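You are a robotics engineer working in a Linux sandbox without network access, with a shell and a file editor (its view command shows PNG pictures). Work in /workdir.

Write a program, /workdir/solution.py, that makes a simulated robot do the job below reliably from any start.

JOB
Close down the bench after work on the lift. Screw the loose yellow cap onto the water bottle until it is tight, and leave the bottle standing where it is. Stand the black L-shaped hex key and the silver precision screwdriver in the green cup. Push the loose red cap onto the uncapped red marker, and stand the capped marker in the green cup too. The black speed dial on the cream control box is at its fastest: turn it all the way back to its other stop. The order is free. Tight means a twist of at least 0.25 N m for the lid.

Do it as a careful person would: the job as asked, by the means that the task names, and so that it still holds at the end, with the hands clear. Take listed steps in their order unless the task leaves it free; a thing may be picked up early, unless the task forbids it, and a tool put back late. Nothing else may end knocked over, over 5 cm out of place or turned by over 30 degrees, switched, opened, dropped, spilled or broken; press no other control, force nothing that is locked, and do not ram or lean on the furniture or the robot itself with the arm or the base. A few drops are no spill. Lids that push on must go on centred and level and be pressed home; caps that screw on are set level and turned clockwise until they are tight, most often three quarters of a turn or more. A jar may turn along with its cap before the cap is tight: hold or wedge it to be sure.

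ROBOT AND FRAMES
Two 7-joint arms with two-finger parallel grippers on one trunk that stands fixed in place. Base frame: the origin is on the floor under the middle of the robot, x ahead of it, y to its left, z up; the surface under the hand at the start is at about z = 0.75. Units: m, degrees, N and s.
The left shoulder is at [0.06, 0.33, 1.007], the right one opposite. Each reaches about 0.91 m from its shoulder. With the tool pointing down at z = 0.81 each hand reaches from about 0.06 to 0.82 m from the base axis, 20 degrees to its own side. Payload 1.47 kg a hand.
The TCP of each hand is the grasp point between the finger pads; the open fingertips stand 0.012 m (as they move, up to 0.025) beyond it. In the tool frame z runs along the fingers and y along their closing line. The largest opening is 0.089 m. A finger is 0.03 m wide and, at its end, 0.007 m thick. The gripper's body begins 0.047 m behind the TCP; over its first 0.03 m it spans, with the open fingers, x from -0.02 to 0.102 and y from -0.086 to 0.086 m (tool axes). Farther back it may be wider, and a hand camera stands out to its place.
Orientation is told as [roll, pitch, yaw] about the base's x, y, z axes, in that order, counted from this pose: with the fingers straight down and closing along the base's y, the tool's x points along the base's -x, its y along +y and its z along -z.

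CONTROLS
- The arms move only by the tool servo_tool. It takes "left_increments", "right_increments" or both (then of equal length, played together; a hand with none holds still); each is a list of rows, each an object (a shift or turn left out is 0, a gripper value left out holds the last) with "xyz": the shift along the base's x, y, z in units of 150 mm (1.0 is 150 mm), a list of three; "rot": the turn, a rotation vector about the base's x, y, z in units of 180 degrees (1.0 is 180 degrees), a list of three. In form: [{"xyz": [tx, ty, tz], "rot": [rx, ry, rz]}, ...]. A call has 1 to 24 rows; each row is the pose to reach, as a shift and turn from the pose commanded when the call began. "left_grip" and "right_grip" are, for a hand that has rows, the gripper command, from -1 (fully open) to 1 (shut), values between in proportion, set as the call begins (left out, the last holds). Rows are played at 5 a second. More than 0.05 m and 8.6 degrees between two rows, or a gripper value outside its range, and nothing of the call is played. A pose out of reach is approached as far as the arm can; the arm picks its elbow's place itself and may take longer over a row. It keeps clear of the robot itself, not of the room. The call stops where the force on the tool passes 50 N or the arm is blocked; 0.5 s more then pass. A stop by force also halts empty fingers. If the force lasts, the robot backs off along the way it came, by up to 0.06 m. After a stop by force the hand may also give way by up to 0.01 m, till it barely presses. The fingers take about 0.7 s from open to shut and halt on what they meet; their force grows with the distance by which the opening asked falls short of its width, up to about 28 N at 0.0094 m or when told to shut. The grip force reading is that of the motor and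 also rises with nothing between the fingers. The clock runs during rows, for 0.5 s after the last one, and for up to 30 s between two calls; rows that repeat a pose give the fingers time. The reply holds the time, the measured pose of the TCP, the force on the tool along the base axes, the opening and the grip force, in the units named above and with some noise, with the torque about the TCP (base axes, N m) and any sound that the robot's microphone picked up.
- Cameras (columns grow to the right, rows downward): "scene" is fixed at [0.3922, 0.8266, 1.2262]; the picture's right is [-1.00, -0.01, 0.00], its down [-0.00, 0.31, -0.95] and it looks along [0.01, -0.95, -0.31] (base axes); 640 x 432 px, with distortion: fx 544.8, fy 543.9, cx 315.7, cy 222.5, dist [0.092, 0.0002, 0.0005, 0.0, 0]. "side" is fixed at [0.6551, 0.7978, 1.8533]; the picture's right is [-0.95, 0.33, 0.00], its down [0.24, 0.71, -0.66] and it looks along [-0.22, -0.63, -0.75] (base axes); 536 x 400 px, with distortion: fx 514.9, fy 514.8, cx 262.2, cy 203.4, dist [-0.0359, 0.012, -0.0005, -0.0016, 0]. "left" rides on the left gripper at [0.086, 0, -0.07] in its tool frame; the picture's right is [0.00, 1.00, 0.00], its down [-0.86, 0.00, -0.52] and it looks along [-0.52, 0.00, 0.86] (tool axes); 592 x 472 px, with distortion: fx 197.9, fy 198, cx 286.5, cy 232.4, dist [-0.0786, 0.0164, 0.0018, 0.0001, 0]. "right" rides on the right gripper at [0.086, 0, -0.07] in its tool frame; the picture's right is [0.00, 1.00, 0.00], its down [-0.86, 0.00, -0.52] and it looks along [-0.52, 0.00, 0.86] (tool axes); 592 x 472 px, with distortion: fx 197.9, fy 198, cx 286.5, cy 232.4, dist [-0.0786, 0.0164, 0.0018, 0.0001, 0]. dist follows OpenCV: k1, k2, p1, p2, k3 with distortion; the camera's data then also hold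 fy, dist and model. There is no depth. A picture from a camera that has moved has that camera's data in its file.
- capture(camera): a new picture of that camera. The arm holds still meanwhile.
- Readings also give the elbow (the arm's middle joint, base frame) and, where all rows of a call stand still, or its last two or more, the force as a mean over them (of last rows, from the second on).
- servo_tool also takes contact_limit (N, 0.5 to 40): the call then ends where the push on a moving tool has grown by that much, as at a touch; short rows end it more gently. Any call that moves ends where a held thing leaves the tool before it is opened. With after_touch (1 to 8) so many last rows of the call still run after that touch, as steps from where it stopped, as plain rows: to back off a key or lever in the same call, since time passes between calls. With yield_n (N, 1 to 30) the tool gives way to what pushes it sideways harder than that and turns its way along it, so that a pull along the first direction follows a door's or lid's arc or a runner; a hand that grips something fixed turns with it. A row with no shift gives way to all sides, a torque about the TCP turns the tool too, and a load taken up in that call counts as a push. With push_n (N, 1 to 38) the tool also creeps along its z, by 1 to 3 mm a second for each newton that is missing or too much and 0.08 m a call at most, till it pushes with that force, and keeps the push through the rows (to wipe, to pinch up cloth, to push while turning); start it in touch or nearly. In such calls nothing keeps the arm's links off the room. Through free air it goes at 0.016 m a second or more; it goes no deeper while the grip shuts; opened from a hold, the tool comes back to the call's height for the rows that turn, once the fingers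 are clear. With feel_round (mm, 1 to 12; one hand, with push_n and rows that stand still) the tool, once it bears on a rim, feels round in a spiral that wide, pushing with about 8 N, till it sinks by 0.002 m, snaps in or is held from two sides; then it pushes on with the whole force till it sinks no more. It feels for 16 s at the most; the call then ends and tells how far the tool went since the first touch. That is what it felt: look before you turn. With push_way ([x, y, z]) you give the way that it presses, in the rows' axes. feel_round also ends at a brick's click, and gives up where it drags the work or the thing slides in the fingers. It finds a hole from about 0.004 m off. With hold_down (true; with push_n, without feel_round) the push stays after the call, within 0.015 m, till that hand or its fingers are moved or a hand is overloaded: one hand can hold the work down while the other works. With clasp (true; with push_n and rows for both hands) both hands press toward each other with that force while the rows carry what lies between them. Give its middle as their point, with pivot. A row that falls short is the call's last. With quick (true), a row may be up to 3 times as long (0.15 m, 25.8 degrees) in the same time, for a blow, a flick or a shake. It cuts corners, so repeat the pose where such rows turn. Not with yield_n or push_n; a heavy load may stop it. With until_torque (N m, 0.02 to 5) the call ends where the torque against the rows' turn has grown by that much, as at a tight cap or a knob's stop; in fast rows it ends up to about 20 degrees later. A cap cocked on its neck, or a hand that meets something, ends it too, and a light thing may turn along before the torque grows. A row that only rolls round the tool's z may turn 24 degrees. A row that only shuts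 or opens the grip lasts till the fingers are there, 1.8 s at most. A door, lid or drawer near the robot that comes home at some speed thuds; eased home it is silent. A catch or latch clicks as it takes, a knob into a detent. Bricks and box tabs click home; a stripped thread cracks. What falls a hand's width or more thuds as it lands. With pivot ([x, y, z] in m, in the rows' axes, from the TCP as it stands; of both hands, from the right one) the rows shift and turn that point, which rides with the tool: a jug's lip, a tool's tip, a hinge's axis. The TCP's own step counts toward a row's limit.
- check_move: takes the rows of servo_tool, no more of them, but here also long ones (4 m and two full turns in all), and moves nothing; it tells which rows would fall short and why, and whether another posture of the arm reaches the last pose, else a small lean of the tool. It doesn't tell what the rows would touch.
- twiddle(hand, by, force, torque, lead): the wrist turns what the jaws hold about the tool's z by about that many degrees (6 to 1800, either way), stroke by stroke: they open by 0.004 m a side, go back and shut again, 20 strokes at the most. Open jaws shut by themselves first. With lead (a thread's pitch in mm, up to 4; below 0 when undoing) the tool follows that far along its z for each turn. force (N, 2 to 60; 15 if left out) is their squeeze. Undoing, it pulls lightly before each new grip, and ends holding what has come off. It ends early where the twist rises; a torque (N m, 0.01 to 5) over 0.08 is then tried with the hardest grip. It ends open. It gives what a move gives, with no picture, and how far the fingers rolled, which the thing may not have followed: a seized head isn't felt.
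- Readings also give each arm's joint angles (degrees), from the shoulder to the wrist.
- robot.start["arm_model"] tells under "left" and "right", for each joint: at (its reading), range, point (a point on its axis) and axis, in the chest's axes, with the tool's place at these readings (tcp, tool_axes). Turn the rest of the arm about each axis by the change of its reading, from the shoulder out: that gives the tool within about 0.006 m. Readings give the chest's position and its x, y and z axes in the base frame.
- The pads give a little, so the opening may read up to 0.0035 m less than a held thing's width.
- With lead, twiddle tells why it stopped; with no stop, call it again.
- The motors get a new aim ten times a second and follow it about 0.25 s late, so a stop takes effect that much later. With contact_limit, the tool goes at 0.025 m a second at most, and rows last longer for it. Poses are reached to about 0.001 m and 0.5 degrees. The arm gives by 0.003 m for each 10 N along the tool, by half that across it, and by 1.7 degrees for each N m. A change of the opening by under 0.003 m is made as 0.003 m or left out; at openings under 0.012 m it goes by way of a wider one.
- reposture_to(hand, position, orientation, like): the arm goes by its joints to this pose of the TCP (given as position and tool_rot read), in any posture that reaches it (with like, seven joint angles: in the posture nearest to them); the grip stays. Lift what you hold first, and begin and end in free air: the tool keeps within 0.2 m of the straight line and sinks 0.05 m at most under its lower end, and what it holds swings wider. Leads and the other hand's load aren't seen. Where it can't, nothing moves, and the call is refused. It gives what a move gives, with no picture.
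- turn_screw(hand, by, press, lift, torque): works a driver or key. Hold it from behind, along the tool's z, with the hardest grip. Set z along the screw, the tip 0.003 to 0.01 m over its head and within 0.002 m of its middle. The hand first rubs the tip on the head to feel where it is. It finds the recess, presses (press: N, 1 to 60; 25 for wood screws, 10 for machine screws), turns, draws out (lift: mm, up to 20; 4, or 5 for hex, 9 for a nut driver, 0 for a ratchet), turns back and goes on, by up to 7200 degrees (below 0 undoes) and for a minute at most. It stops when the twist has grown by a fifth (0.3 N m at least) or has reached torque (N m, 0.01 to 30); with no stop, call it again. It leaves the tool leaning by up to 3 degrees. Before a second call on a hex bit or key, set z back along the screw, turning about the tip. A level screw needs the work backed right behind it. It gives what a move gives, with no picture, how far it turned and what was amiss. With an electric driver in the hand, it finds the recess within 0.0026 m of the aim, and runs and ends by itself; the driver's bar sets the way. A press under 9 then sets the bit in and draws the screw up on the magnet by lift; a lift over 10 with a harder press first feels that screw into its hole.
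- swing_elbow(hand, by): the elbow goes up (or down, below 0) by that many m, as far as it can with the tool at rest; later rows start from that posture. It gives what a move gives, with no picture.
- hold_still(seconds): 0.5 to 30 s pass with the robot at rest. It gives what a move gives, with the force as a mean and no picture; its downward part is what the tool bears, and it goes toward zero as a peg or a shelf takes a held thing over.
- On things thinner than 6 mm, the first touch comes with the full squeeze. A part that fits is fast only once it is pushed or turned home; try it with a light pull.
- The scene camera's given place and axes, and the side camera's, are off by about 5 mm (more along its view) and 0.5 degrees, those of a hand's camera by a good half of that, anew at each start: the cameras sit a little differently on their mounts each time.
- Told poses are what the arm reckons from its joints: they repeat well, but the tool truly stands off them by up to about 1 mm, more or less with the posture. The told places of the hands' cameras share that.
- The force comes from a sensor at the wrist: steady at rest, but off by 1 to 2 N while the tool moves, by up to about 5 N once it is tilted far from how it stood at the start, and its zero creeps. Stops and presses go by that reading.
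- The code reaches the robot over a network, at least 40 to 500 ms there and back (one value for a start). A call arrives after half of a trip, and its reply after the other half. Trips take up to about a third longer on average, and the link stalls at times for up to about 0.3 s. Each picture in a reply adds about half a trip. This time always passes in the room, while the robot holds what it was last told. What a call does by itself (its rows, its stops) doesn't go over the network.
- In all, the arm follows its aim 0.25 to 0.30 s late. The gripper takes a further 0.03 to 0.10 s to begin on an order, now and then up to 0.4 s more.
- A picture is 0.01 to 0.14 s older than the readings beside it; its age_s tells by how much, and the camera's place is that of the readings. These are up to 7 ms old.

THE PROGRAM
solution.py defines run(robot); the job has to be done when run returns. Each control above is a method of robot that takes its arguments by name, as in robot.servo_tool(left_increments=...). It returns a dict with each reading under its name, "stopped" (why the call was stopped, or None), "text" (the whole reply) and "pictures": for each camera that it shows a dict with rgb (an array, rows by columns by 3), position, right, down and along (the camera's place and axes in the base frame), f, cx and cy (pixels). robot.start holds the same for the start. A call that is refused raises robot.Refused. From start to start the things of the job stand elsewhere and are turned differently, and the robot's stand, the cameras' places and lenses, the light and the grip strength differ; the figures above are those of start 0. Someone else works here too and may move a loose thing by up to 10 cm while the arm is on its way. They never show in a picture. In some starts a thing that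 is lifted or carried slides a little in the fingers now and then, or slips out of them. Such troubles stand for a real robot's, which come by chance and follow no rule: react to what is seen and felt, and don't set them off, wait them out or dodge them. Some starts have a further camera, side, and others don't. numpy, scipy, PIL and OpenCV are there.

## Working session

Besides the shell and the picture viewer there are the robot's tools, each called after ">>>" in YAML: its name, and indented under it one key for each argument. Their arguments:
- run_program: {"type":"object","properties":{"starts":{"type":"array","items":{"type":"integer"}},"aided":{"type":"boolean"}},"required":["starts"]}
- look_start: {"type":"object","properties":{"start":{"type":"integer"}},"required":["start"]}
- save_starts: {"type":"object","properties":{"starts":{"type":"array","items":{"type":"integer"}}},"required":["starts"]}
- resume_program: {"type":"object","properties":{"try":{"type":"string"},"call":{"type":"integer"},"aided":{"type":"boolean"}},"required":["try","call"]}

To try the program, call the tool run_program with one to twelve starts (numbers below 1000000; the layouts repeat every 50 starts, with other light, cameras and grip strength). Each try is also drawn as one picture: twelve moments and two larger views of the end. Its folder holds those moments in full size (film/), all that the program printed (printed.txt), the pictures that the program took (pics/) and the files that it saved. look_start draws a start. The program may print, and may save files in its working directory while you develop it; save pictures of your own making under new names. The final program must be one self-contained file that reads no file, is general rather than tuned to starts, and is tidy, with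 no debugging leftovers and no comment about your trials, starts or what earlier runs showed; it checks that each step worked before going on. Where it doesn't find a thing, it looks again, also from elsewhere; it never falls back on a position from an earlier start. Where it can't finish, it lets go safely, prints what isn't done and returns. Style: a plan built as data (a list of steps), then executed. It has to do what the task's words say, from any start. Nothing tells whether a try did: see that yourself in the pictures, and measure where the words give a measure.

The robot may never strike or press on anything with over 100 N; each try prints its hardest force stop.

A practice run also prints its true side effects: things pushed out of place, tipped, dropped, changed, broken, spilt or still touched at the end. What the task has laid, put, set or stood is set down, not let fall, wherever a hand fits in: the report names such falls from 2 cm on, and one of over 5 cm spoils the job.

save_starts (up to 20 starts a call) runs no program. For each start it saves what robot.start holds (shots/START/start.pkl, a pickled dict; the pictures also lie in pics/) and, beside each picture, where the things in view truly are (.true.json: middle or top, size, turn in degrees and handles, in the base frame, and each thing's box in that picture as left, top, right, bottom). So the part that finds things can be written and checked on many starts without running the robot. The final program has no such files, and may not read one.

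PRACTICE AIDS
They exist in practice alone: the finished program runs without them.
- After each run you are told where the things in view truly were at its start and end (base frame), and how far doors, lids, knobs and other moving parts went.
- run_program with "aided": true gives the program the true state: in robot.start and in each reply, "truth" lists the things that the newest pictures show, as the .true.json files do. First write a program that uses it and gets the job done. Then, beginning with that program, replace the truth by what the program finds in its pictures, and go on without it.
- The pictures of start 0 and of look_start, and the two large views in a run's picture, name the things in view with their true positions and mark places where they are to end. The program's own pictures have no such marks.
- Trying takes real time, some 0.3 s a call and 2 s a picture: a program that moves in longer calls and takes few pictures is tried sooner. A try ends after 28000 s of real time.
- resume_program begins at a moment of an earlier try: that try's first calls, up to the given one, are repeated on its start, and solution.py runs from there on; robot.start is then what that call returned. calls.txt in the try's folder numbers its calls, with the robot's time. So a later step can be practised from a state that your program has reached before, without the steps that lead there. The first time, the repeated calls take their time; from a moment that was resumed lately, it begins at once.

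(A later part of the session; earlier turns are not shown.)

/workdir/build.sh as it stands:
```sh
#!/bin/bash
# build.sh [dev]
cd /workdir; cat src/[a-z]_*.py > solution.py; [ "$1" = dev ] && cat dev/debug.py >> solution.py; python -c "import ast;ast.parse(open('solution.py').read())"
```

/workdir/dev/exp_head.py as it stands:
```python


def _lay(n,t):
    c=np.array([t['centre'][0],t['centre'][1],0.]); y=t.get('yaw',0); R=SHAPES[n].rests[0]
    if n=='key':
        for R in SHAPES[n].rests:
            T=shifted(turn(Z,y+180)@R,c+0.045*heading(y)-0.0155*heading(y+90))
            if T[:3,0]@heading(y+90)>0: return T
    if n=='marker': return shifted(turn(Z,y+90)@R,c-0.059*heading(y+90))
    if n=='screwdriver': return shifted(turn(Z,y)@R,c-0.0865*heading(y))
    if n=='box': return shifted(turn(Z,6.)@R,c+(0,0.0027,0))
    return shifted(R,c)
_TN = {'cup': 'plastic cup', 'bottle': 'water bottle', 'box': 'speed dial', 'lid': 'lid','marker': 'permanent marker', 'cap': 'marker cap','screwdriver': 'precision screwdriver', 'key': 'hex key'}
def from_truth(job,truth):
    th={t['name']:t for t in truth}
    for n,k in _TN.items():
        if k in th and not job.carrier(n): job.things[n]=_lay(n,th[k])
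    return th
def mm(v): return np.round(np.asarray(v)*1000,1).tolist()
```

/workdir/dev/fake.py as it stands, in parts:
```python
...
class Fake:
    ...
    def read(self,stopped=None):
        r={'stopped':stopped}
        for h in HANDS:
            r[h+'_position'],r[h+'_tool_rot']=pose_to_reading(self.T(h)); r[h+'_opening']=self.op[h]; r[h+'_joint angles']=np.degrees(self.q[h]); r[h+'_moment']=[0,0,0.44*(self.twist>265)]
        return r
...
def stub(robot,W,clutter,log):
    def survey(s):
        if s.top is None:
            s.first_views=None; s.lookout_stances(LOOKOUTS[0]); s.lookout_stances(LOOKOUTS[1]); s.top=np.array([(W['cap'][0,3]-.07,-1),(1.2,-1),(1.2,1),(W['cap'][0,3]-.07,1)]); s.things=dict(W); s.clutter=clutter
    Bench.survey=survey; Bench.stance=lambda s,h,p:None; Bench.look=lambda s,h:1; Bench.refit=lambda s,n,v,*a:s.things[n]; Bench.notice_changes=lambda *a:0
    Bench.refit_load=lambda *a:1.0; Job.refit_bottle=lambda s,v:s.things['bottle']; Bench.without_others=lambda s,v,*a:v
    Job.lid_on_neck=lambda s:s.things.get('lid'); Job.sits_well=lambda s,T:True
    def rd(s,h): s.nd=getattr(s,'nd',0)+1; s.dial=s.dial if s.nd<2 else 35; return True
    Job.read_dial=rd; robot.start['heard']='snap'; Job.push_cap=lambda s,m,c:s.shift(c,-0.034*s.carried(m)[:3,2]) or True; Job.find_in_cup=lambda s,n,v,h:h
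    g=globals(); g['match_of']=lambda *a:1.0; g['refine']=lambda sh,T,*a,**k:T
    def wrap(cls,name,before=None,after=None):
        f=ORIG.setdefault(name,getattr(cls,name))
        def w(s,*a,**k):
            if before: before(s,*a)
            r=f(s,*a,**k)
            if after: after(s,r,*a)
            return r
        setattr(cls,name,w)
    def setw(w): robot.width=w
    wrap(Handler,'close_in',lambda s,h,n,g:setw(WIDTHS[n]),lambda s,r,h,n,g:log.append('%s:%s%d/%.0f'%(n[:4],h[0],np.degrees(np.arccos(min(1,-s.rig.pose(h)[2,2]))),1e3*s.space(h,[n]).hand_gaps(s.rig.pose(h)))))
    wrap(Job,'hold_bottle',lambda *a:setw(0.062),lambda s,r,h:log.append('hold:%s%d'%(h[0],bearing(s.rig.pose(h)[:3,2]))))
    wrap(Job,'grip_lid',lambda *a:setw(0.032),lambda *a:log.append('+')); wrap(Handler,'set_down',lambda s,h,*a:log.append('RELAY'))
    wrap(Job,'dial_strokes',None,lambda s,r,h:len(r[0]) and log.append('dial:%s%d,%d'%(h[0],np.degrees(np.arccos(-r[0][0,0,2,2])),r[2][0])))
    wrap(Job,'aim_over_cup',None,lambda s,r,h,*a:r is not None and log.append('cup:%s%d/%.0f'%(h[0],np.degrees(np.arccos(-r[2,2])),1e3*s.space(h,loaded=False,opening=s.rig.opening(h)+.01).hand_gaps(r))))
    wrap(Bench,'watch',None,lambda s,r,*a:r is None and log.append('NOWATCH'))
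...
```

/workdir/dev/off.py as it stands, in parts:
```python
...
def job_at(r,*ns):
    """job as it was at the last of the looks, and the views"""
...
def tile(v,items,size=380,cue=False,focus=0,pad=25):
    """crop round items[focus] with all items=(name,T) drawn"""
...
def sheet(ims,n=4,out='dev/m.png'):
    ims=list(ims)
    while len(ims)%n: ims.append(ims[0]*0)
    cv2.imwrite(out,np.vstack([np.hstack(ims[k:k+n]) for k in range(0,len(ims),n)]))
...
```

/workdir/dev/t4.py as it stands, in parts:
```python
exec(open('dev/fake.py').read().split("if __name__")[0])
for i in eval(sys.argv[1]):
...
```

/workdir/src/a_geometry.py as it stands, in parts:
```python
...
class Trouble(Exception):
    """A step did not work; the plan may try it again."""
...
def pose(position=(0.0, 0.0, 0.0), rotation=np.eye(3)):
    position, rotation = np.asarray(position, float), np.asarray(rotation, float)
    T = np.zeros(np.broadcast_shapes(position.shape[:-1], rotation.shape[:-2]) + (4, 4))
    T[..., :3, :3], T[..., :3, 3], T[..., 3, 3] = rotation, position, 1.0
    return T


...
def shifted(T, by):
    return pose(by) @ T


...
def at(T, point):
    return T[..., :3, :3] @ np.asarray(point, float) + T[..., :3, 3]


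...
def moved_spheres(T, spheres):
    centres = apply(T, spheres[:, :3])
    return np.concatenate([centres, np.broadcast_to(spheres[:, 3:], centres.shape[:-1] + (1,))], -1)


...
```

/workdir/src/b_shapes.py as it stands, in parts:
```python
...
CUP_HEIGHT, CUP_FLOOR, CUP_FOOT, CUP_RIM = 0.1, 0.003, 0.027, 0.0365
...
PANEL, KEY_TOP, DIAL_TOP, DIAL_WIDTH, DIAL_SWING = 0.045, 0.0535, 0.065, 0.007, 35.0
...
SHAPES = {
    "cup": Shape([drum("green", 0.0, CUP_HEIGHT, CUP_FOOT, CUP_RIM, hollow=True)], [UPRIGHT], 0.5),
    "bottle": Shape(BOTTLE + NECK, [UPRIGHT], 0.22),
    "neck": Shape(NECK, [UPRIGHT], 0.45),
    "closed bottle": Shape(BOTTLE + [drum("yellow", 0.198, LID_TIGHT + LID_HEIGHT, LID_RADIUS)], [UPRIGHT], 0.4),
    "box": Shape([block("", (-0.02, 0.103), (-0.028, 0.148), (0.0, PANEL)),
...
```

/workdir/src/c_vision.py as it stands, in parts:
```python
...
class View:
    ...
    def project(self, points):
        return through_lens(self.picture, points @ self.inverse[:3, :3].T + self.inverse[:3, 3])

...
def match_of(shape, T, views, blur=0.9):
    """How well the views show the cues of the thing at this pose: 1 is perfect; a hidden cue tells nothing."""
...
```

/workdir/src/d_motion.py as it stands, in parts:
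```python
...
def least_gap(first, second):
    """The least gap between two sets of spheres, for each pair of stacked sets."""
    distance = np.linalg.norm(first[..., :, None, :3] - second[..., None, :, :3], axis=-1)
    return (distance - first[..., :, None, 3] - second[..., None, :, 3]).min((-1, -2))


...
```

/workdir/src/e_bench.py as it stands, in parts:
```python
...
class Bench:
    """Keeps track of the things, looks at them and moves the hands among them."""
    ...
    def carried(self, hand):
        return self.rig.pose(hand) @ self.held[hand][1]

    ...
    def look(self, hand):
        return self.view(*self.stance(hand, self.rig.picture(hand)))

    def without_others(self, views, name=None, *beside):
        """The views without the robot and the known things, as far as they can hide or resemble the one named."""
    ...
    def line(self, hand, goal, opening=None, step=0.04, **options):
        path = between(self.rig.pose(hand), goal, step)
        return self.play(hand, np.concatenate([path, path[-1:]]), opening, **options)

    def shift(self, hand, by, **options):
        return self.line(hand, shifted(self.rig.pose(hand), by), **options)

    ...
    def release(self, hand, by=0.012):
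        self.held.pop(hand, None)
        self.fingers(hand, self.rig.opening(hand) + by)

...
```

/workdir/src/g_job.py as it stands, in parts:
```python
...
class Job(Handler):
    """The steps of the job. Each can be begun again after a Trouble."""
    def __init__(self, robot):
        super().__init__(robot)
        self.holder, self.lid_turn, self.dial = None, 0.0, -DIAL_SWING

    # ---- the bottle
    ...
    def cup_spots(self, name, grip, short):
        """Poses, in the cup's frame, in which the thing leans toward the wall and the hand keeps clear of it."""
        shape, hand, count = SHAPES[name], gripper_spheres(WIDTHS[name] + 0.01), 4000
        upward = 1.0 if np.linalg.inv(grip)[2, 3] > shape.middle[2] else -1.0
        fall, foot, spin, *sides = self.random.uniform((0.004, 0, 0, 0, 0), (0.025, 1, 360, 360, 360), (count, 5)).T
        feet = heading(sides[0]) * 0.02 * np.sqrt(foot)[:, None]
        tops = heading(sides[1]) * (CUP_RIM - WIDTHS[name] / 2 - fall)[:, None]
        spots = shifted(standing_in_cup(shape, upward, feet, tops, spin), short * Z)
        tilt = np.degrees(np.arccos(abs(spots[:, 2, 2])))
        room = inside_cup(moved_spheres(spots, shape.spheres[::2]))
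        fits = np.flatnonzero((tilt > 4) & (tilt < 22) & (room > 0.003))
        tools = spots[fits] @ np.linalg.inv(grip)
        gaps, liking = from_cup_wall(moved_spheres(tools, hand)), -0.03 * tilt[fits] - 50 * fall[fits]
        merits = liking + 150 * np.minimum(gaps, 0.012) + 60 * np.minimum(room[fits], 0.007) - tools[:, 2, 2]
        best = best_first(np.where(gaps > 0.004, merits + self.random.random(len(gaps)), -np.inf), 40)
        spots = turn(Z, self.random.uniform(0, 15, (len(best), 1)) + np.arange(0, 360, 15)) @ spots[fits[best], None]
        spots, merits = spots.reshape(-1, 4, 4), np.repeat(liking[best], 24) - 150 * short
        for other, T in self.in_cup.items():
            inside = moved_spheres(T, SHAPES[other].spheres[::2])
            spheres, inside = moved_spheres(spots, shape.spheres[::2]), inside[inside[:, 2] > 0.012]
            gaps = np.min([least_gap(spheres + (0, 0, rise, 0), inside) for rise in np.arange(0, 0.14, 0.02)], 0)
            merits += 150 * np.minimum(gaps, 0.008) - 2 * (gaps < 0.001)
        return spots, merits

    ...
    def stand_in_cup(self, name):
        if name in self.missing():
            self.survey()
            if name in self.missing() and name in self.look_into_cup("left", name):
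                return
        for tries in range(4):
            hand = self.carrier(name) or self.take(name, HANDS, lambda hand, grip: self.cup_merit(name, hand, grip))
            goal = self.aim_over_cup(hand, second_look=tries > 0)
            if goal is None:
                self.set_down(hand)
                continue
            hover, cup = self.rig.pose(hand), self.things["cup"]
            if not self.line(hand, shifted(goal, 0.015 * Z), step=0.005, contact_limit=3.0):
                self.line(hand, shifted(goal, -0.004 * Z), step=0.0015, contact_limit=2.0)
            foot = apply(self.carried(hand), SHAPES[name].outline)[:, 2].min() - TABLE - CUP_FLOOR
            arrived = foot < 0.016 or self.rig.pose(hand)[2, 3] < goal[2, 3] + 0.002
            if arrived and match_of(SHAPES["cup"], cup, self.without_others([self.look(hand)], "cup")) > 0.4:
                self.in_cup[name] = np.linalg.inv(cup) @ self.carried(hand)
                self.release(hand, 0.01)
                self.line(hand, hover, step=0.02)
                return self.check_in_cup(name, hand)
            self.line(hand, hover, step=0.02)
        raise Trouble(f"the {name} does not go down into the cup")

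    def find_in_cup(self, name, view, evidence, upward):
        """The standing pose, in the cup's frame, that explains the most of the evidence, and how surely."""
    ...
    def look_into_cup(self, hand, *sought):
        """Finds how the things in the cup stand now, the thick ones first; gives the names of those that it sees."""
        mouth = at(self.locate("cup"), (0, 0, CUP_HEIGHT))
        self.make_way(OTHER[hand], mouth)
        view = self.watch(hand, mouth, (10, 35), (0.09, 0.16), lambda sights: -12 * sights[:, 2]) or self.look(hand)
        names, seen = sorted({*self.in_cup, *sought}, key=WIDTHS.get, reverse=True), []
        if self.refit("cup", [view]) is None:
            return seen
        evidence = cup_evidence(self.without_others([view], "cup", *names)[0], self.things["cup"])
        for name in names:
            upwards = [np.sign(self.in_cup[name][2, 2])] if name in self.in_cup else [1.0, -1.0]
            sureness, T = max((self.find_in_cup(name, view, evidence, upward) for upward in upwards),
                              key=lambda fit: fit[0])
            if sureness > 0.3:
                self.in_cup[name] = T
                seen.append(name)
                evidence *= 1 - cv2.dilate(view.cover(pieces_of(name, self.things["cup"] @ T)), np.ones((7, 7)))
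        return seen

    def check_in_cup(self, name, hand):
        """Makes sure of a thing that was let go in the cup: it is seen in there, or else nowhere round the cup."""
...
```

View /workdir/dev/m.png

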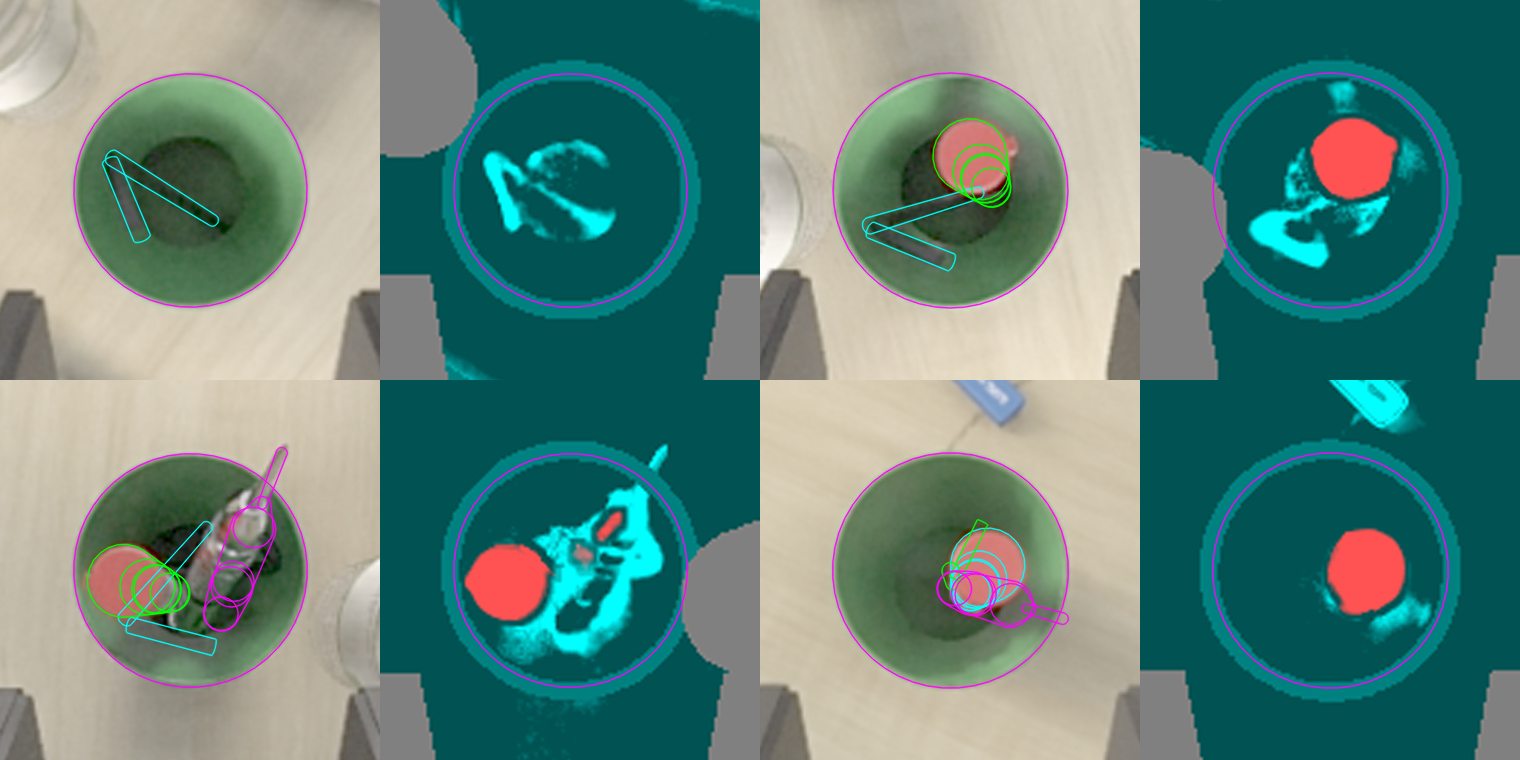

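```bash
cd /workdir; python - <<'E'
p='src/g_job.py'; s=open(p).read()
s=s.replace("if sureness > 0.3:","if sureness > 0.4:")
s=s.replace('''        self.holder, self.lid_turn, self.dial = None, 0.0, -DIAL_SWING
''','''        self.holder, self.lid_turn, self.dial, self.snags = None, 0.0, -DIAL_SWING, []
''')
s=s.replace('''        for other, T in self.in_cup.items():
            inside = moved_spheres(T, SHAPES[other].spheres[::2])
            spheres, inside = moved_spheres(spots, shape.spheres[::2]), inside[inside[:, 2] > 0.012]
            gaps = np.min([least_gap(spheres + (0, 0, rise, 0), inside) for rise in np.arange(0, 0.14, 0.02)], 0)
''','''        spheres = moved_spheres(spots, shape.spheres[::2])
        for inside in self.snags + [moved_spheres(T, SHAPES[other].spheres[::2]) for other, T in self.in_cup.items()]:
            inside = inside[inside[:, 2] > 0.012]
            gaps = np.min([least_gap(spheres + (0, 0, rise, 0), inside) for rise in np.arange(0, 0.16, 0.02)], 0)
''')
a=s.index('            hover, cup = self.rig.pose(hand), self.things["cup"]'); b=s.index('        raise Trouble(f"the {name} does not go down into the cup")')
s=s[:a]+'''            hover, cup = self.rig.pose(hand), self.things["cup"]
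            if not self.line(hand, shifted(goal, 0.015 * Z), step=0.005, contact_limit=3.0):
                self.line(hand, shifted(goal, -0.004 * Z), step=0.0015, contact_limit=2.0)
            spot = np.linalg.inv(cup) @ self.carried(hand)
            foot = min(moved_spheres(spot, SHAPES[name].spheres), key=lambda sphere: sphere[2])
            arrived = foot[2] - foot[3] < CUP_FLOOR + 0.016 or self.rig.pose(hand)[2, 3] < goal[2, 3] + 0.002
            if arrived and match_of(SHAPES["cup"], cup, self.without_others([self.look(hand)], "cup")) > 0.4:
                self.in_cup[name], self.snags = spot, []
                self.release(hand, 0.01)
                self.line(hand, hover, step=0.02)
                return self.check_in_cup(name, hand)
            self.snags += [] if arrived else [foot[None]]
            self.line(hand, hover, step=0.02)
'''+s[b:]
open(p,'w').write(s)
p='dev/fake.py'; s=open(p).read()
s=s.replace("Job.push_cap=lambda s,m,c:s.shift(c,-0.034*s.carried(m)[:3,2]) or True; Job.find_in_cup=lambda s,n,v,h:h","""Job.push_cap=lambda s,m,c,feel:s.shift(c,-0.036*s.carried(m)[:3,2]) or True
    Job.look_at_cap=lambda s,m,c,afresh:(s.carried(m),s.carried(c)); Job.find_in_cup=lambda s,n,*a:(1.0,s.in_cup[n])
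    class V:
        def cover(s,*a): return np.zeros((9,9),np.uint8)
    Bench.look=lambda s,h:V(); globals()['cup_evidence']=lambda *a:np.zeros((2,9,9))""")
open(p,'w').write(s)
E
timeout 500 python dev/fake.py "[0,1,2,3]"; ./build.sh dev
```

```text
0 29s 120c 1197r 1j lid:r0/40 hold:l-112 + dial:l20,0 key:r40/14 cup:r40/8 scre:l40/35 cup:l45/7 mark:r10/27 cap:l0/40 cup:l5/14
1 27s 134c 1360r 0j lid:r0/40 hold:l-112 + dial:l28,19 dial:r35,5 key:l0/35 RELAY key:r46/31 cup:r26/10 scre:l26/38 cup:l56/7 mark:r7/38 cap:l0/40 cup:l7/14
2 27s 114c 1104r 1j lid:r0/40 hold:l18 + dial:l20,0 dial:r40,11 key:l46/31 cup:l30/8 scre:l37/36 cup:l43/11 mark:r10/38 cap:l0/40 cup:l7/14
3 32s 116c 1144r 1j lid:r0/40 hold:l51 + dial:l22,3 dial:r35,0 key:l45/32 cup:l37/9 scre:l39/35 cup:l44/11 mark:r10/30 cap:l0/16 cup:l7/10
```

>>> run_program:
  starts: [0,2]
  aided: true

```text
start 0: the program ran to its end; ended at 393 s after 168 calls; force stops 0; side effects: none; picture: runs/018_start0/film.png
truly, at the start (base frame, m): water bottle middle [0.534, -0.026, 0.856], turned 8.0 degrees; hex key middle [0.342, 0.097, 0.752], turned 86.0 degrees; plastic cup middle [0.439, -0.018, 0.8], turned 14.0 degrees; permanent marker middle [0.449, 0.1, 0.759], turned -90.0 degrees; precision screwdriver middle [0.409, -0.152, 0.759], turned -161.0 degrees; speed dial middle [0.742, 0.097, 0.804], turned to 70.0 degrees (shut 0.0, open 70.0); marker cap middle [0.37, 0.261, 0.773], turned -90.0 degrees; usb stick middle [0.614, -0.017, 0.754], turned -20.0 degrees; lid middle [0.65, -0.1, 0.756], turned -90.0 degrees
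truly, at the end (base frame, m): water bottle middle [0.534, -0.026, 0.856], turned 8.0 degrees; hex key middle [0.449, -0.023, 0.802], turned -153.0 degrees; plastic cup middle [0.44, -0.021, 0.8], turned 14.0 degrees; permanent marker middle [0.446, -0.038, 0.813], turned -121.0 degrees; precision screwdriver middle [0.455, -0.006, 0.836], turned 30.0 degrees; speed dial middle [0.743, 0.097, 0.804], turned to 0.0 degrees (shut 0.0, open 70.0); network plug tab middle [0.434, -0.559, 0.77], turned to -0.0 degrees (shut 0.0, open 14.0); ctrl key middle [0.43, -0.601, 0.774], slid to -0.0 (shut 0.0, open 0.002); network plug middle [0.434, -0.558, 0.762], turned -174.0 degrees; fn key middle [0.432, -0.622, 0.774], slid to -0.0 (shut 0.0, open 0.002); shift key middle [0.449, -0.608, 0.774], slid to -0.0 (shut 0.0, open 0.002); super key middle [0.434, -0.64, 0.774], slid to -0.0 (shut 0.0, open 0.002); caps key middle [0.467, -0.601, 0.774], slid to -0.0 (shut 0.0, open 0.002); z key middle [0.452, -0.638, 0.774], slid to -0.0 (shut 0.0, open 0.002); alt key middle [0.436, -0.659, 0.774], slid to -0.0 (shut 0.0, open 0.002); tab key middle [0.485, -0.597, 0.774], slid to -0.0 (shut 0.0, open 0.002)
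truly, parts that move: speed dial turns from 0 (shut) to 70 (open) degrees: 70 at the start, -0 to 70 on the way, 0 at the end; power switch turns from 0 (shut) to 20 (open) degrees: 20 at the start, 20 to 20 on the way, 20 at the end; down button slides from 0 (shut) to 3 (open) mm: -0 at the start, -0 to -0 on the way, -0 at the end; probe button slides from 0 (shut) to 3 (open) mm: -0 at the start, -0 to -0 on the way, -0 at the end; up button slides from 0 (shut) to 3 (open) mm: -0 at the start, -0 to -0 on the way, -0 at the end; ctrl key slides from 0 (shut) to 2 (open) mm: -0 at the start, -0 to -0 on the way, -0 at the end; backtick key slides from 0 (shut) to 2 (open) mm: -0 at the start, -0 to -0 on the way, -0 at the end; tab key slides from 0 (shut) to 2 (open) mm: -0 at the start, -0 to -0 on the way, -0 at the end
done: screw the lid onto the bottle
done: turn the speed dial to slow
done: stand the hex key in the cup
done: stand the screwdriver in the cup
done: push the cap onto the marker
done: stand the marker in the cup

start 2: the program ran to its end; ended at 228 s after 102 calls; force stops 0; side effects: none; picture: runs/018_start2/film.png
truly, at the start (base frame, m): water bottle middle [0.382, -0.077, 0.856], turned 35.0 degrees; hex key middle [0.475, 0.398, 0.752], turned -35.0 degrees; plastic cup middle [0.567, 0.241, 0.8], turned -118.0 degrees; permanent marker middle [0.449, 0.1, 0.759], turned -90.0 degrees; precision screwdriver middle [0.486, -0.105, 0.759], turned 73.0 degrees; speed dial middle [0.742, 0.097, 0.804], turned to 70.0 degrees (shut 0.0, open 70.0); marker cap middle [0.37, 0.261, 0.773], turned -90.0 degrees
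truly, at the end (base frame, m): water bottle middle [0.383, -0.077, 0.856], turned 35.0 degrees; hex key middle [0.475, 0.398, 0.752], turned -35.0 degrees; plastic cup middle [0.567, 0.241, 0.8], turned -118.0 degrees; permanent marker middle [0.489, 0.19, 0.759], turned -30.0 degrees; precision screwdriver middle [0.486, -0.105, 0.759], turned 73.0 degrees; speed dial middle [0.742, 0.097, 0.804], turned to 70.0 degrees (shut 0.0, open 70.0); usb stick middle [0.614, -0.017, 0.754], turned -20.0 degrees; marker cap middle [0.37, 0.261, 0.773], turned -90.0 degrees; lid middle [0.383, -0.077, 0.963], turned 170.0 degrees; probe button middle [0.741, 0.14, 0.798], slid to -0.0 (shut 0.0, open 0.003); down button middle [0.738, 0.173, 0.798], slid to -0.0 (shut 0.0, open 0.003); short test block middle [0.65, 0.3, 0.787], turned -93.0 degrees; power switch middle [0.742, 0.218, 0.798], turned to 20.0 degrees (shut 0.0, open 20.0); cycle button middle [0.77, 0.143, 0.798], slid to -0.0 (shut 0.0, open 0.003); up button middle [0.766, 0.176, 0.798], slid to -0.0 (shut 0.0, open 0.003); jog box middle [0.778, 0.161, 0.773], turned -84.0 degrees
truly, parts that move: speed dial turns from 0 (shut) to 70 (open) degrees: 70 at the start, 70 to 70 on the way, 70 at the end; power switch turns from 0 (shut) to 20 (open) degrees: 20 at the start, 20 to 20 on the way, 20 at the end; down button slides from 0 (shut) to 3 (open) mm: -0 at the start, -0 to -0 on the way, -0 at the end; probe button slides from 0 (shut) to 3 (open) mm: -0 at the start, -0 to -0 on the way, -0 at the end; up button slides from 0 (shut) to 3 (open) mm: -0 at the start, -0 to -0 on the way, -0 at the end; ctrl key slides from 0 (shut) to 2 (open) mm: -0 at the start, -0 to -0 on the way, -0 at the end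; backtick key slides from 0 (shut) to 2 (open) mm: -0 at the start, -0 to -0 on the way, -0 at the end; tab key slides from 0 (shut) to 2 (open) mm: -0 at the start, -0 to -0 on the way, -0 at the end
screw the lid onto the bottle: the left hand did not get through: it fell short
screw the lid onto the bottle: the left hand did not get through: it fell short
screw the lid onto the bottle: the lid is not on the neck
 _, grip: 0.3 * space.merits(self.seats(grip, 0.0)).max())
    ~~~~~~~~~^^^^^^^^^^^^^^^^^^^^^^^^^^^^^^^^^^^^^^^^^^^^^^^^^^^^^^^^^^^^^^^^^^^^^^^^^^^^^^^^
  File "solution.py", line 2135, in w
    try: r = f(s, *a, **k)
             ~^^^^^^^^^^^^
  File "solution.py", line 1441, in take
    self.find_mouth(name, free)
    ~~~~~~~~~~~~~~~^^^^^^^^^^^^
  File "solution.py", line 2135, in w
    try: r = f(s, *a, **k)
             ~^^^^^^^^^^^^
  File "solution.py", line 1427, in find_mouth
    if view and self.refit(name, [view]) is not None:
                ~~~~~~~~~~^^^^^^^^^^^^^^
  File "solution.py", line 2135, in w
    try: r = f(s, *a, **k)
             ~^^^^^^^^^^^^
  File "solution.py", line 1105, in refit
    views, last = self.without_others(views, name, *beside), self.things.pop(name)
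                                                             ~~~~~~~~~~~~~~~^^^^^^
KeyError: 'lid'
```

```bash
cd /workdir; cat > dev/L <<'E'
#!/bin/bash
# dev/L rundir [from-pattern] [n]
grep -v "clutter" runs/$1/log.txt | cut -c1-${W:-185} | awk -v p="${2:-.}" '$0~p{f=1} f' | head -${3:-70}
E
chmod +x dev/L; dev/L 018_start0 take 110; echo; dev/L 018_start2 take 62
```

```text
 10    28  take lid
 12    46   close_in right lid
 13    46    refit lid at [650.0, -100.0, 756.0] err [0.5, -0.2, 0.5] tilt 0/0
 16    50    refit lid at [651.0, -100.0, 756.0] err [0.7, -0.1, 0.5] tilt 0/0
 19    55     . r 1 rows {'right_grip': 1.0} -> [650.4, -100.3, 780.3] op 31.2 F [-0.5, -0.4, -0.1] M [0.06, -0.08, 0.01] None  []
 20    57  hold_bottle left
 24    68   neck at [534.0, -22.0, 856.0] err [0.1, 3.5, 0.5] tilt 0/0
 26    73   neck at [535.0, -22.0, 856.0] err [0.8, 3.5, 0.5] tilt 0/0
 29    80     . l 1 rows {'left_grip': 1.0} -> [535.2, -15.1, 875.0] op 59.3 F [-0.2, 0.8, -0.6] M [-0.12, -0.01, 0.06] None  []
 29    80  seat_lid right
 33    87   neck at [534.0, -24.0, 856.0] err [0.4, 1.7, -0.5] tilt 0/0
 33    87   load lid match 0.69 at [534.0, -23.0, 992.0] err [-0.6, -0.7, 0.4] tilt 3/0 grip [0.7, -0.1, 29.5] [0.05, -0.0, -1.0]
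 36    90   load lid match 0.70 at [535.0, -25.0, 971.0] err [0.4, -0.7, -1.0] tilt 3/3 grip [0.0, 0.1, 30.4] [-0.01, -0.01, -1.0]
 39    92   load lid match 0.71 at [534.0, -24.0, 972.0] err [0.1, -1.0, -0.8] tilt 0/0 grip [-0.2, 0.2, 30.6] [0.0, -0.01, -1.0]
 41    95     . r 13 rows {'contact_limit': 3.0} -> [535.2, -23.8, 992.6] op 31.2 F [0.0, -0.4, 1.0] M [0.03, -0.01, 0.02] stopped in row 7 (right hand): the force  []
 41    95   sits False [0.9, 0.5, 212.0] tilt 0.2
 42   105     . r 1 rows {'push_n': 8.0, 'push_way': [-0.0, -0.0, -1.0], 'feel_round': 4.0} -> [533.6, -26.8, 986.3] op 31.2 F [0.4, -0.3, 0.8] M [0.01, -0.05, 0.02] stopped in row 1 (r
 44   105   load lid match 0.67 at [534.0, -26.0, 961.0] err [-0.2, -0.4, -1.6] tilt 1/0 grip [0.1, 0.6, 31.4] [0.0, -0.02, -1.0]
 44   105   sits True [-0.6, -2.0, 204.9] tilt 0.9
 46   106  lid on neck at [535.0, -23.0, 962.0] err [0.6, 2.7, -0.6] tilt 2/0
 46   106  sits True [0.2, 0.8, 205.9] tilt 1.6
 46   106  grip_lid right
 49   112     . r 1 rows {'right_grip': 1.0} -> [534.8, -25.5, 986.1] op 31.5 F [1.0, -3.2, 0.6] M [-0.14, -0.16, 0.01] None  []
 50   117    . r 20 rows {'push_n': 6.0, 'until_torque': 0.4} -> [534.0, -25.5, 984.7] op 31.5 F [-0.7, -3.6, 5.3] M [0.01, 0.04, 0.03] None  []
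 51   120    . r 20 rows {'push_n': 6.0, 'until_torque': 0.4} -> [534.5, -25.1, 983.5] op 31.5 F [0.0, -0.7, 0.3] M [0.1, -0.09, -0.4] stopped in row 15 (right hand): the torq  []
 51   120  turned True 267
 55   125 turn_dial
 58   135  refit box at [742.0, 96.0, 804.0] err [0.4, -1.0, -0.0] head 6.3 dialyaw 70.0
 58   135  dial True -36.0
 62   145    . l 21 rows {'until_torque': 0.3} -> [745.1, 101.0, 832.2] op 9.1 F [-0.6, -0.3, 0.3] M [-0.08, -0.02, -0.41] stopped in row 21 (left hand): the torqu click []
 66   149  refit box at [743.0, 95.0, 804.0] err [-0.0, -1.6, -0.0] head 6.6 dialyaw 0.0
 66   149  dial True 35.0
 66   149 stand_in_cup key
 66   149  take key
 68   165     . repost l None [1.0, -0.0, -1.0, -0.0, -0.0, 0.0, 0.0]
 70   172   close_in right key
 71   172    refit key at [343.0, 96.0, 753.0] err [1.4, -1.2, 0.8] dyaw -0.2
 74   176    refit key at [343.0, 96.0, 753.0] err [0.9, -0.6, 0.8] dyaw 0.2
 78   184     . r 8 rows {'push_n': 5.0, 'push_way': [-0.0, -0.0, -1.0]} -> [360.5, 132.8, 780.1] op 12.3 F [-1.2, -1.9, 4.8] M [0.06, -0.04, -0.02] None  []
 79   185     . r 1 rows {'right_grip': 1.0} -> [361.2, 133.0, 779.8] op 6.5 F [0.6, -1.2, 4.0] M [0.1, -0.06, 0.0] None  []
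 80   186  aim_over_cup right
 83   196   load key match 0.96 at [467.0, -26.0, 929.0] err [2.1, -1.8, -0.1] tilt 5/85 grip [-23.0, -0.2, 15.6] [0.75, 0.01, 0.66]
 83   196   refit cup at [440.0, -18.0, 800.0] err [1.3, -0.2, 0.0] tilt 0/0
 86   207    . r 14 rows {'contact_limit': 2.0} -> [440.2, -16.0, 848.0] op 6.5 F [0.3, -0.7, 1.2] M [0.11, 0.0, -0.04] stopped in row 14 (right hand): the forc  []
 89   210  check_in_cup key right
 92   218   refit cup at [440.0, -19.0, 800.0] err [1.2, -0.8, 0.0] tilt 0/0
 92   218   in cup key sure 0.67 at [445.0, -28.0, 801.0] err [-2.8, -8.0, -0.8] tilt 9/91
 92   218 stand_in_cup screwdriver
 92   218  take screwdriver
 95   234   close_in left screwdriver
 96   234    refit screwdriver at [407.0, -154.0, 759.0] err [-2.0, -1.8, -0.5] dyaw -0.4
 99   239    refit screwdriver at [407.0, -154.0, 759.0] err [-2.3, -1.8, -0.5] dyaw -0.3
102   244     . l 1 rows {'left_grip': 1.0} -> [379.6, -162.4, 781.7] op 16.0 F [0.2, -0.2, -0.5] M [0.01, -0.05, 0.0] None  []
103   245  aim_over_cup left
106   253   load screwdriver match 0.83 at [451.0, -7.0, 957.0] err [1.4, 1.4, 3.1] tilt 8/82 grip [75.2, -0.3, 91.7] [-0.77, -0.0, -0.64]
106   253   refit cup at [441.0, -16.0, 800.0] err [2.1, 1.8, 0.0] tilt 0/0
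109   262    . l 14 rows {'contact_limit': 2.0} -> [443.8, -21.3, 872.3] op 16.0 F [0.0, 0.0, 0.2] M [0.0, -0.04, -0.02] stopped in row 12 (left hand): the force  []
112   266  check_in_cup screwdriver left
114   273     . repost l None [-2.0, 0.0, 2.0, -0.0, 0.0, 0.0, -0.0]
116   275   refit cup at [439.0, -18.0, 800.0] err [-0.7, 0.7, 0.0] tilt 0/0
116   275   in cup screwdriver sure 0.57 at [449.0, -1.0, 836.0] err [-5.7, 2.8, -0.5] tilt 21/74
116   275   in cup key sure 0.73 at [422.0, -28.0, 804.0] err [-27.3, -7.2, 1.8] tilt 25/90
116   275 cap_marker
116   275  take marker
118   287   close_in right marker
119   287    refit marker at [451.0, 100.0, 759.0] err [1.7, -0.5, 0.0] dyaw -0.2
122   291    refit marker at [451.0, 100.0, 759.0] err [1.5, -0.3, 0.0] dyaw -0.4
125   296     . r 1 rows {'right_grip': 1.0} -> [434.2, 99.8, 779.4] op 17.7 F [0.4, -0.5, 0.1] M [0.06, 0.05, 0.02] None  []
126   298  take cap
128   305   close_in left cap
129   305    refit cap at [369.0, 261.0, 773.0] err [-0.6, 0.2, 0.0] tilt 0/0
132   310    refit cap at [370.0, 261.0, 773.0] err [-0.3, 0.4, 0.0] tilt 0/0
135   315     . l 1 rows {'left_grip': 1.0} -> [369.9, 261.3, 797.5] op 19.9 F [-0.1, 0.2, -0.1] M [-0.03, -0.02, 0.0] None  []
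142   331  load marker match 0.89 at [510.0, 195.0, 865.0] err [1.3, 0.4, 0.6] dyaw -23.1 grip [-45.2, -0.2, 8.9] [0.97, 0.0, 0.24]
142   331  load cap match 0.90 at [549.0, 299.0, 881.0] err [1.0, -1.5, -0.2] dyaw -14.2 grip [-2.5, 0.3, 49.2] [0.02, -0.01, -1.0]
142   331  cap in marker frame [-2.2, 1.2, 147.3] [0.028, 0.044, 0.999]
145   334  cap in marker frame [0.1, -0.5, 125.2] [0.002, 0.001, 1.0]
146   335  push_cap right left
146   335   gap 36.3
147   340   gap -0.7
148   342     . l 10 rows {'push_n': 22.0, 'push_way': [-0.34, -0.93, -0.11]} -> [533.1, 259.6, 870.0] op 19.9 F [9.4, 19.6, -2.7] M [0.11, -0.12, 0.19] None snap []
150   342   load marker match 0.81 at [510.0, 188.0, 862.0] err [1.5, 1.7, 2.4] dyaw -19.8 grip [-43.8, -0.1, 9.8] [0.98, 0.0, 0.2]
150   342   load cap match 0.77 at [525.0, 233.0, 867.0] err [0.3, -3.2, 0.5] dyaw -9.0 grip [-4.3, 0.4, 50.8] [0.09, -0.02, -1.0]
150   342   cap in marker frame [-1.4, -0.8, 84.1] [0.087, -0.022, 0.996]
150   342   gap -4.9
150   342  keep_capped_marker right left
152   347 stand_in_cup capped marker
152   347  aim_over_cup left
156   362   load capped marker match 0.58 at [445.0, -38.0, 992.0] err [-2.0, 4.0, -2.1] tilt 6/2 grip [-11.3, 2.5, 138.5] [0.11, -0.02, -0.99]
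156   362   refit cup at [438.0, -16.0, 800.0] err [-2.2, 2.7, 0.0] tilt 0/0
160   375    . l 14 rows {'contact_limit': 2.0} -> [442.7, -39.5, 891.0] op 19.9 F [-0.4, 0.4, 0.2] M [0.02, -0.07, -0.01] stopped in row 14 (left hand): the force  []
163   379  check_in_cup capped marker left
165   384     . repost l None [-2.0, -0.0, 2.0, 0.0, 0.0, -0.0, -0.0]
167   387   refit cup at [440.0, -21.0, 800.0] err [-0.2, 0.2, 0.0] tilt 0/0
167   387   in cup capped marker sure 0.72 at [448.0, -30.0, 813.0] err [2.4, 8.0, -0.4] tilt 7/1
167   387   in cup screwdriver sure 0.69 at [450.0, -7.0, 836.0] err [-4.7, -1.4, 0.4] tilt 19/74
167   387   in cup key sure 0.62 at [436.0, -40.0, 804.0] err [-12.7, -17.0, 1.9] tilt 22/91
167   387 withdraw
168   393 END wall 358 cpu 44

 10    27  take lid
 12    46   close_in right lid
 13    46    refit lid at [650.0, -101.0, 756.0] err [-0.2, -1.0, 0.5] tilt 0/0
 16    50    refit lid None (true [0.65, -0.1, 0.756])
 17    51   survey
 21    58     found cup at [567.0, 241.0, 800.0] err [-0.2, 0.2, 0.0] tilt 0/0
 21    58     found box at [744.0, 99.0, 804.0] err [1.8, 2.2, -0.0] head 5.6 dialyaw 70.0
 21    58     found bottle at [382.0, -78.0, 856.0] err [0.2, -1.4, 0.5] tilt 0/0
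 21    58     found marker at [450.0, 100.0, 759.0] err [1.2, -0.1, 0.0] dyaw 0.4
 21    58     found lid at [643.0, -108.0, 766.0] err [-7.2, -8.1, 10.0] dyaw 111.8
 21    58     found cap at [370.0, 260.0, 773.0] err [-0.1, -0.8, 0.0] tilt 0/0
 21    58     found screwdriver at [486.0, -107.0, 758.0] err [0.3, -2.3, -0.5] dyaw 0.8
 21    58     found key at [473.0, 398.0, 753.0] err [-1.8, 0.1, 0.8] dyaw 0.5
 21    58   take lid
 23    67    close_in right lid
 24    67     refit lid at [650.0, -100.0, 756.0] err [-0.4, -0.2, 0.5] tilt 0/0
 27    75    close_in right lid
 28    75     refit lid at [650.0, -99.0, 756.0] err [-0.0, 1.1, 0.5] tilt 0/0
 31    79     refit lid at [650.0, -98.0, 756.0] err [0.2, 1.7, 0.5] tilt 0/0
 34    84      . r 1 rows {'right_grip': 1.0} -> [649.8, -99.0, 780.0] op 31.3 F [-0.2, -0.1, 0.0] M [0.02, -0.03, 0.0] None  []
 35    85   set_down right
 38    94      . r 16 rows {'contact_limit': 3.0} -> [587.1, -292.8, 780.0] op 31.3 F [0.2, -0.4, 0.7] M [0.05, -0.01, 0.0] stopped in row 16 (right hand): the forc  []
 41    97    refit lid at [587.0, -293.0, 756.0] err [0.9, 0.3, 0.5] tilt 0/0
 42   103   close_in right lid
 43   103    refit lid at [586.0, -292.0, 756.0] err [-0.2, 1.4, 0.5] tilt 0/0
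 46   106    refit lid at [586.0, -291.0, 756.0] err [-0.3, 2.0, 0.5] tilt 0/0
 49   111     . r 1 rows {'right_grip': 1.0} -> [585.8, -291.2, 779.5] op 31.6 F [0.1, -0.2, 0.1] M [0.03, 0.0, 0.0] None  []
 50   113  hold_bottle left
 52   121     . l 3 rows {'left_grip': -1.0} -> [304.2, -103.0, 1006.9] op 88.8 F [-0.1, -0.5, -0.2] M [-0.03, -0.07, 0.08] None  ['row 2 (row 2: the arm would meet the other arm; short
 52   121   TROUBLE the left hand did not get through: it fell short
 52   121  TROUBLE the left hand did not get through: it fell short
 52   121 recover
 52   121 close_bottle
 52   121  hold_bottle left
 53   124     . l 6 rows {'left_grip': -1.0} -> [304.2, -102.9, 1007.0] op 88.8 F [-0.1, -0.4, -0.1] M [-0.03, -0.06, 0.07] None  ['row 3 (row 3: the arm would meet the other arm; short
 53   124   TROUBLE the left hand did not get through: it fell short
 53   124  TROUBLE the left hand did not get through: it fell short
 53   124 recover
 53   124 close_bottle
 53   124  hold_bottle left
 55   127   neck at [381.0, -78.0, 856.0] err [-0.6, -0.6, 0.5] tilt 0/0
 57   132   neck at [380.0, -77.0, 856.0] err [-1.9, 0.4, 0.5] tilt 0/0
 60   138     . l 1 rows {'left_grip': 1.0} -> [373.6, -78.7, 875.9] op 59.9 F [-0.6, -0.9, -0.1] M [0.0, -0.09, 0.11] None  []
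 60   138  seat_lid right
 63   142   neck at [381.0, -76.0, 856.0] err [-1.2, 1.2, -0.5] tilt 0/0
 63   142   load lid match 0.84 at [380.0, -77.0, 991.0] err [-0.7, 1.6, -0.4] tilt 1/0 grip [-0.2, 0.0, 30.1] [0.02, 0.0, -1.0]
 66   145   load lid match 0.80 at [381.0, -76.0, 973.0] err [-0.3, 1.1, -0.1] tilt 0/1 grip [-0.2, -0.3, 30.1] [0.02, 0.01, -1.0]
 68   149     . r 13 rows {'contact_limit': 3.0} -> [381.0, -75.6, 986.1] op 31.6 F [0.1, 0.0, 0.4] M [-0.01, 0.13, 0.0] stopped in row 12 (right hand): the forc  []
 68   149   sits True [-0.1, 0.4, 206.0] tilt 0.3
 70   149   load lid match 0.79 at [381.0, -75.0, 962.0] err [-0.8, 2.0, -1.0] tilt 1/0 grip [-0.0, 0.2, 30.7] [0.03, 0.01, -1.0]
 70   149   sits True [0.3, 0.8, 205.5] tilt 0.7
 72   150  lid on neck None (true [0.382, -0.077, 0.963])
 72   150  TROUBLE the lid is not on the neck
 72   150 recover
 73   150  lid on neck None (true [0.382, -0.077, 0.963])
 75   154 close_bottle
 75   154  survey
 83   175     . repost l None [1.0, -0.0, -1.0, 0.0, 0.0, -0.0, -0.0]
 87   181     . repost r None [-0.0, 0.0, 0.0, -1.0, 0.0, 0.0, -0.0]
 93   193    found cup at [567.0, 241.0, 800.0] err [-0.2, 0.2, 0.0] tilt 0/0
 93   193    found box at [744.0, 99.0, 804.0] err [1.8, 2.2, -0.0] head 5.6 dialyaw 70.0
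 93   193    found bottle at [381.0, -76.0, 856.0] err [-2.2, 1.2, 0.5] tilt 0/0
```

```bash
cd /workdir; sed -i "s/^def rundir(r).*/def rundir(r): return 'runs\/'+r/" dev/off.py; cat > dev/t1.py <<'E'
exec(open('dev/off.py').read())
ims=[]
for n in (13,16,24,72):
    job,vs=job_at('018_start2',n); t=job.truth['lid']; T=pose(np.array(t['centre'])-0.0065*Z); v=vs[0]
    print(n,match_of(SHAPES['lid'],T,vs),v.wood, v.rgb[tuple(v.project(at(T,.008*Z)).astype(int)[::-1])])
    ims+=[tile(v,[('lid',T)],380,pad=35),tile(v,[('lid',T)],380,True,pad=35)]
sheet(ims)
E
python dev/t1.py; grep "meet the other" runs/018_start2/log.txt | cut -c100-400
```

```text
13 0.5834004548157318 [1.11103415 1.         0.80841023] [242. 197.  94.]
16 0.4875905246952572 [1.11101997 1.         0.80787015] [239. 194. 103.]
24 0.8622103194766313 [1.11346173 1.         0.7920897 ] [227. 176.  46.]
72 0.12030175116352745 [1.00513434 1.         0.82352942] [31. 31. 31.]
] M [-0.03, -0.07, 0.08] None  ['row 2 (row 2: the arm would meet the other arm; short by 0.027 m and 0.0 degrees)']
] M [-0.03, -0.06, 0.07] None  ['row 3 (row 3: the arm would meet the other arm; short by 0.035 m and 3.0 degrees)']
```

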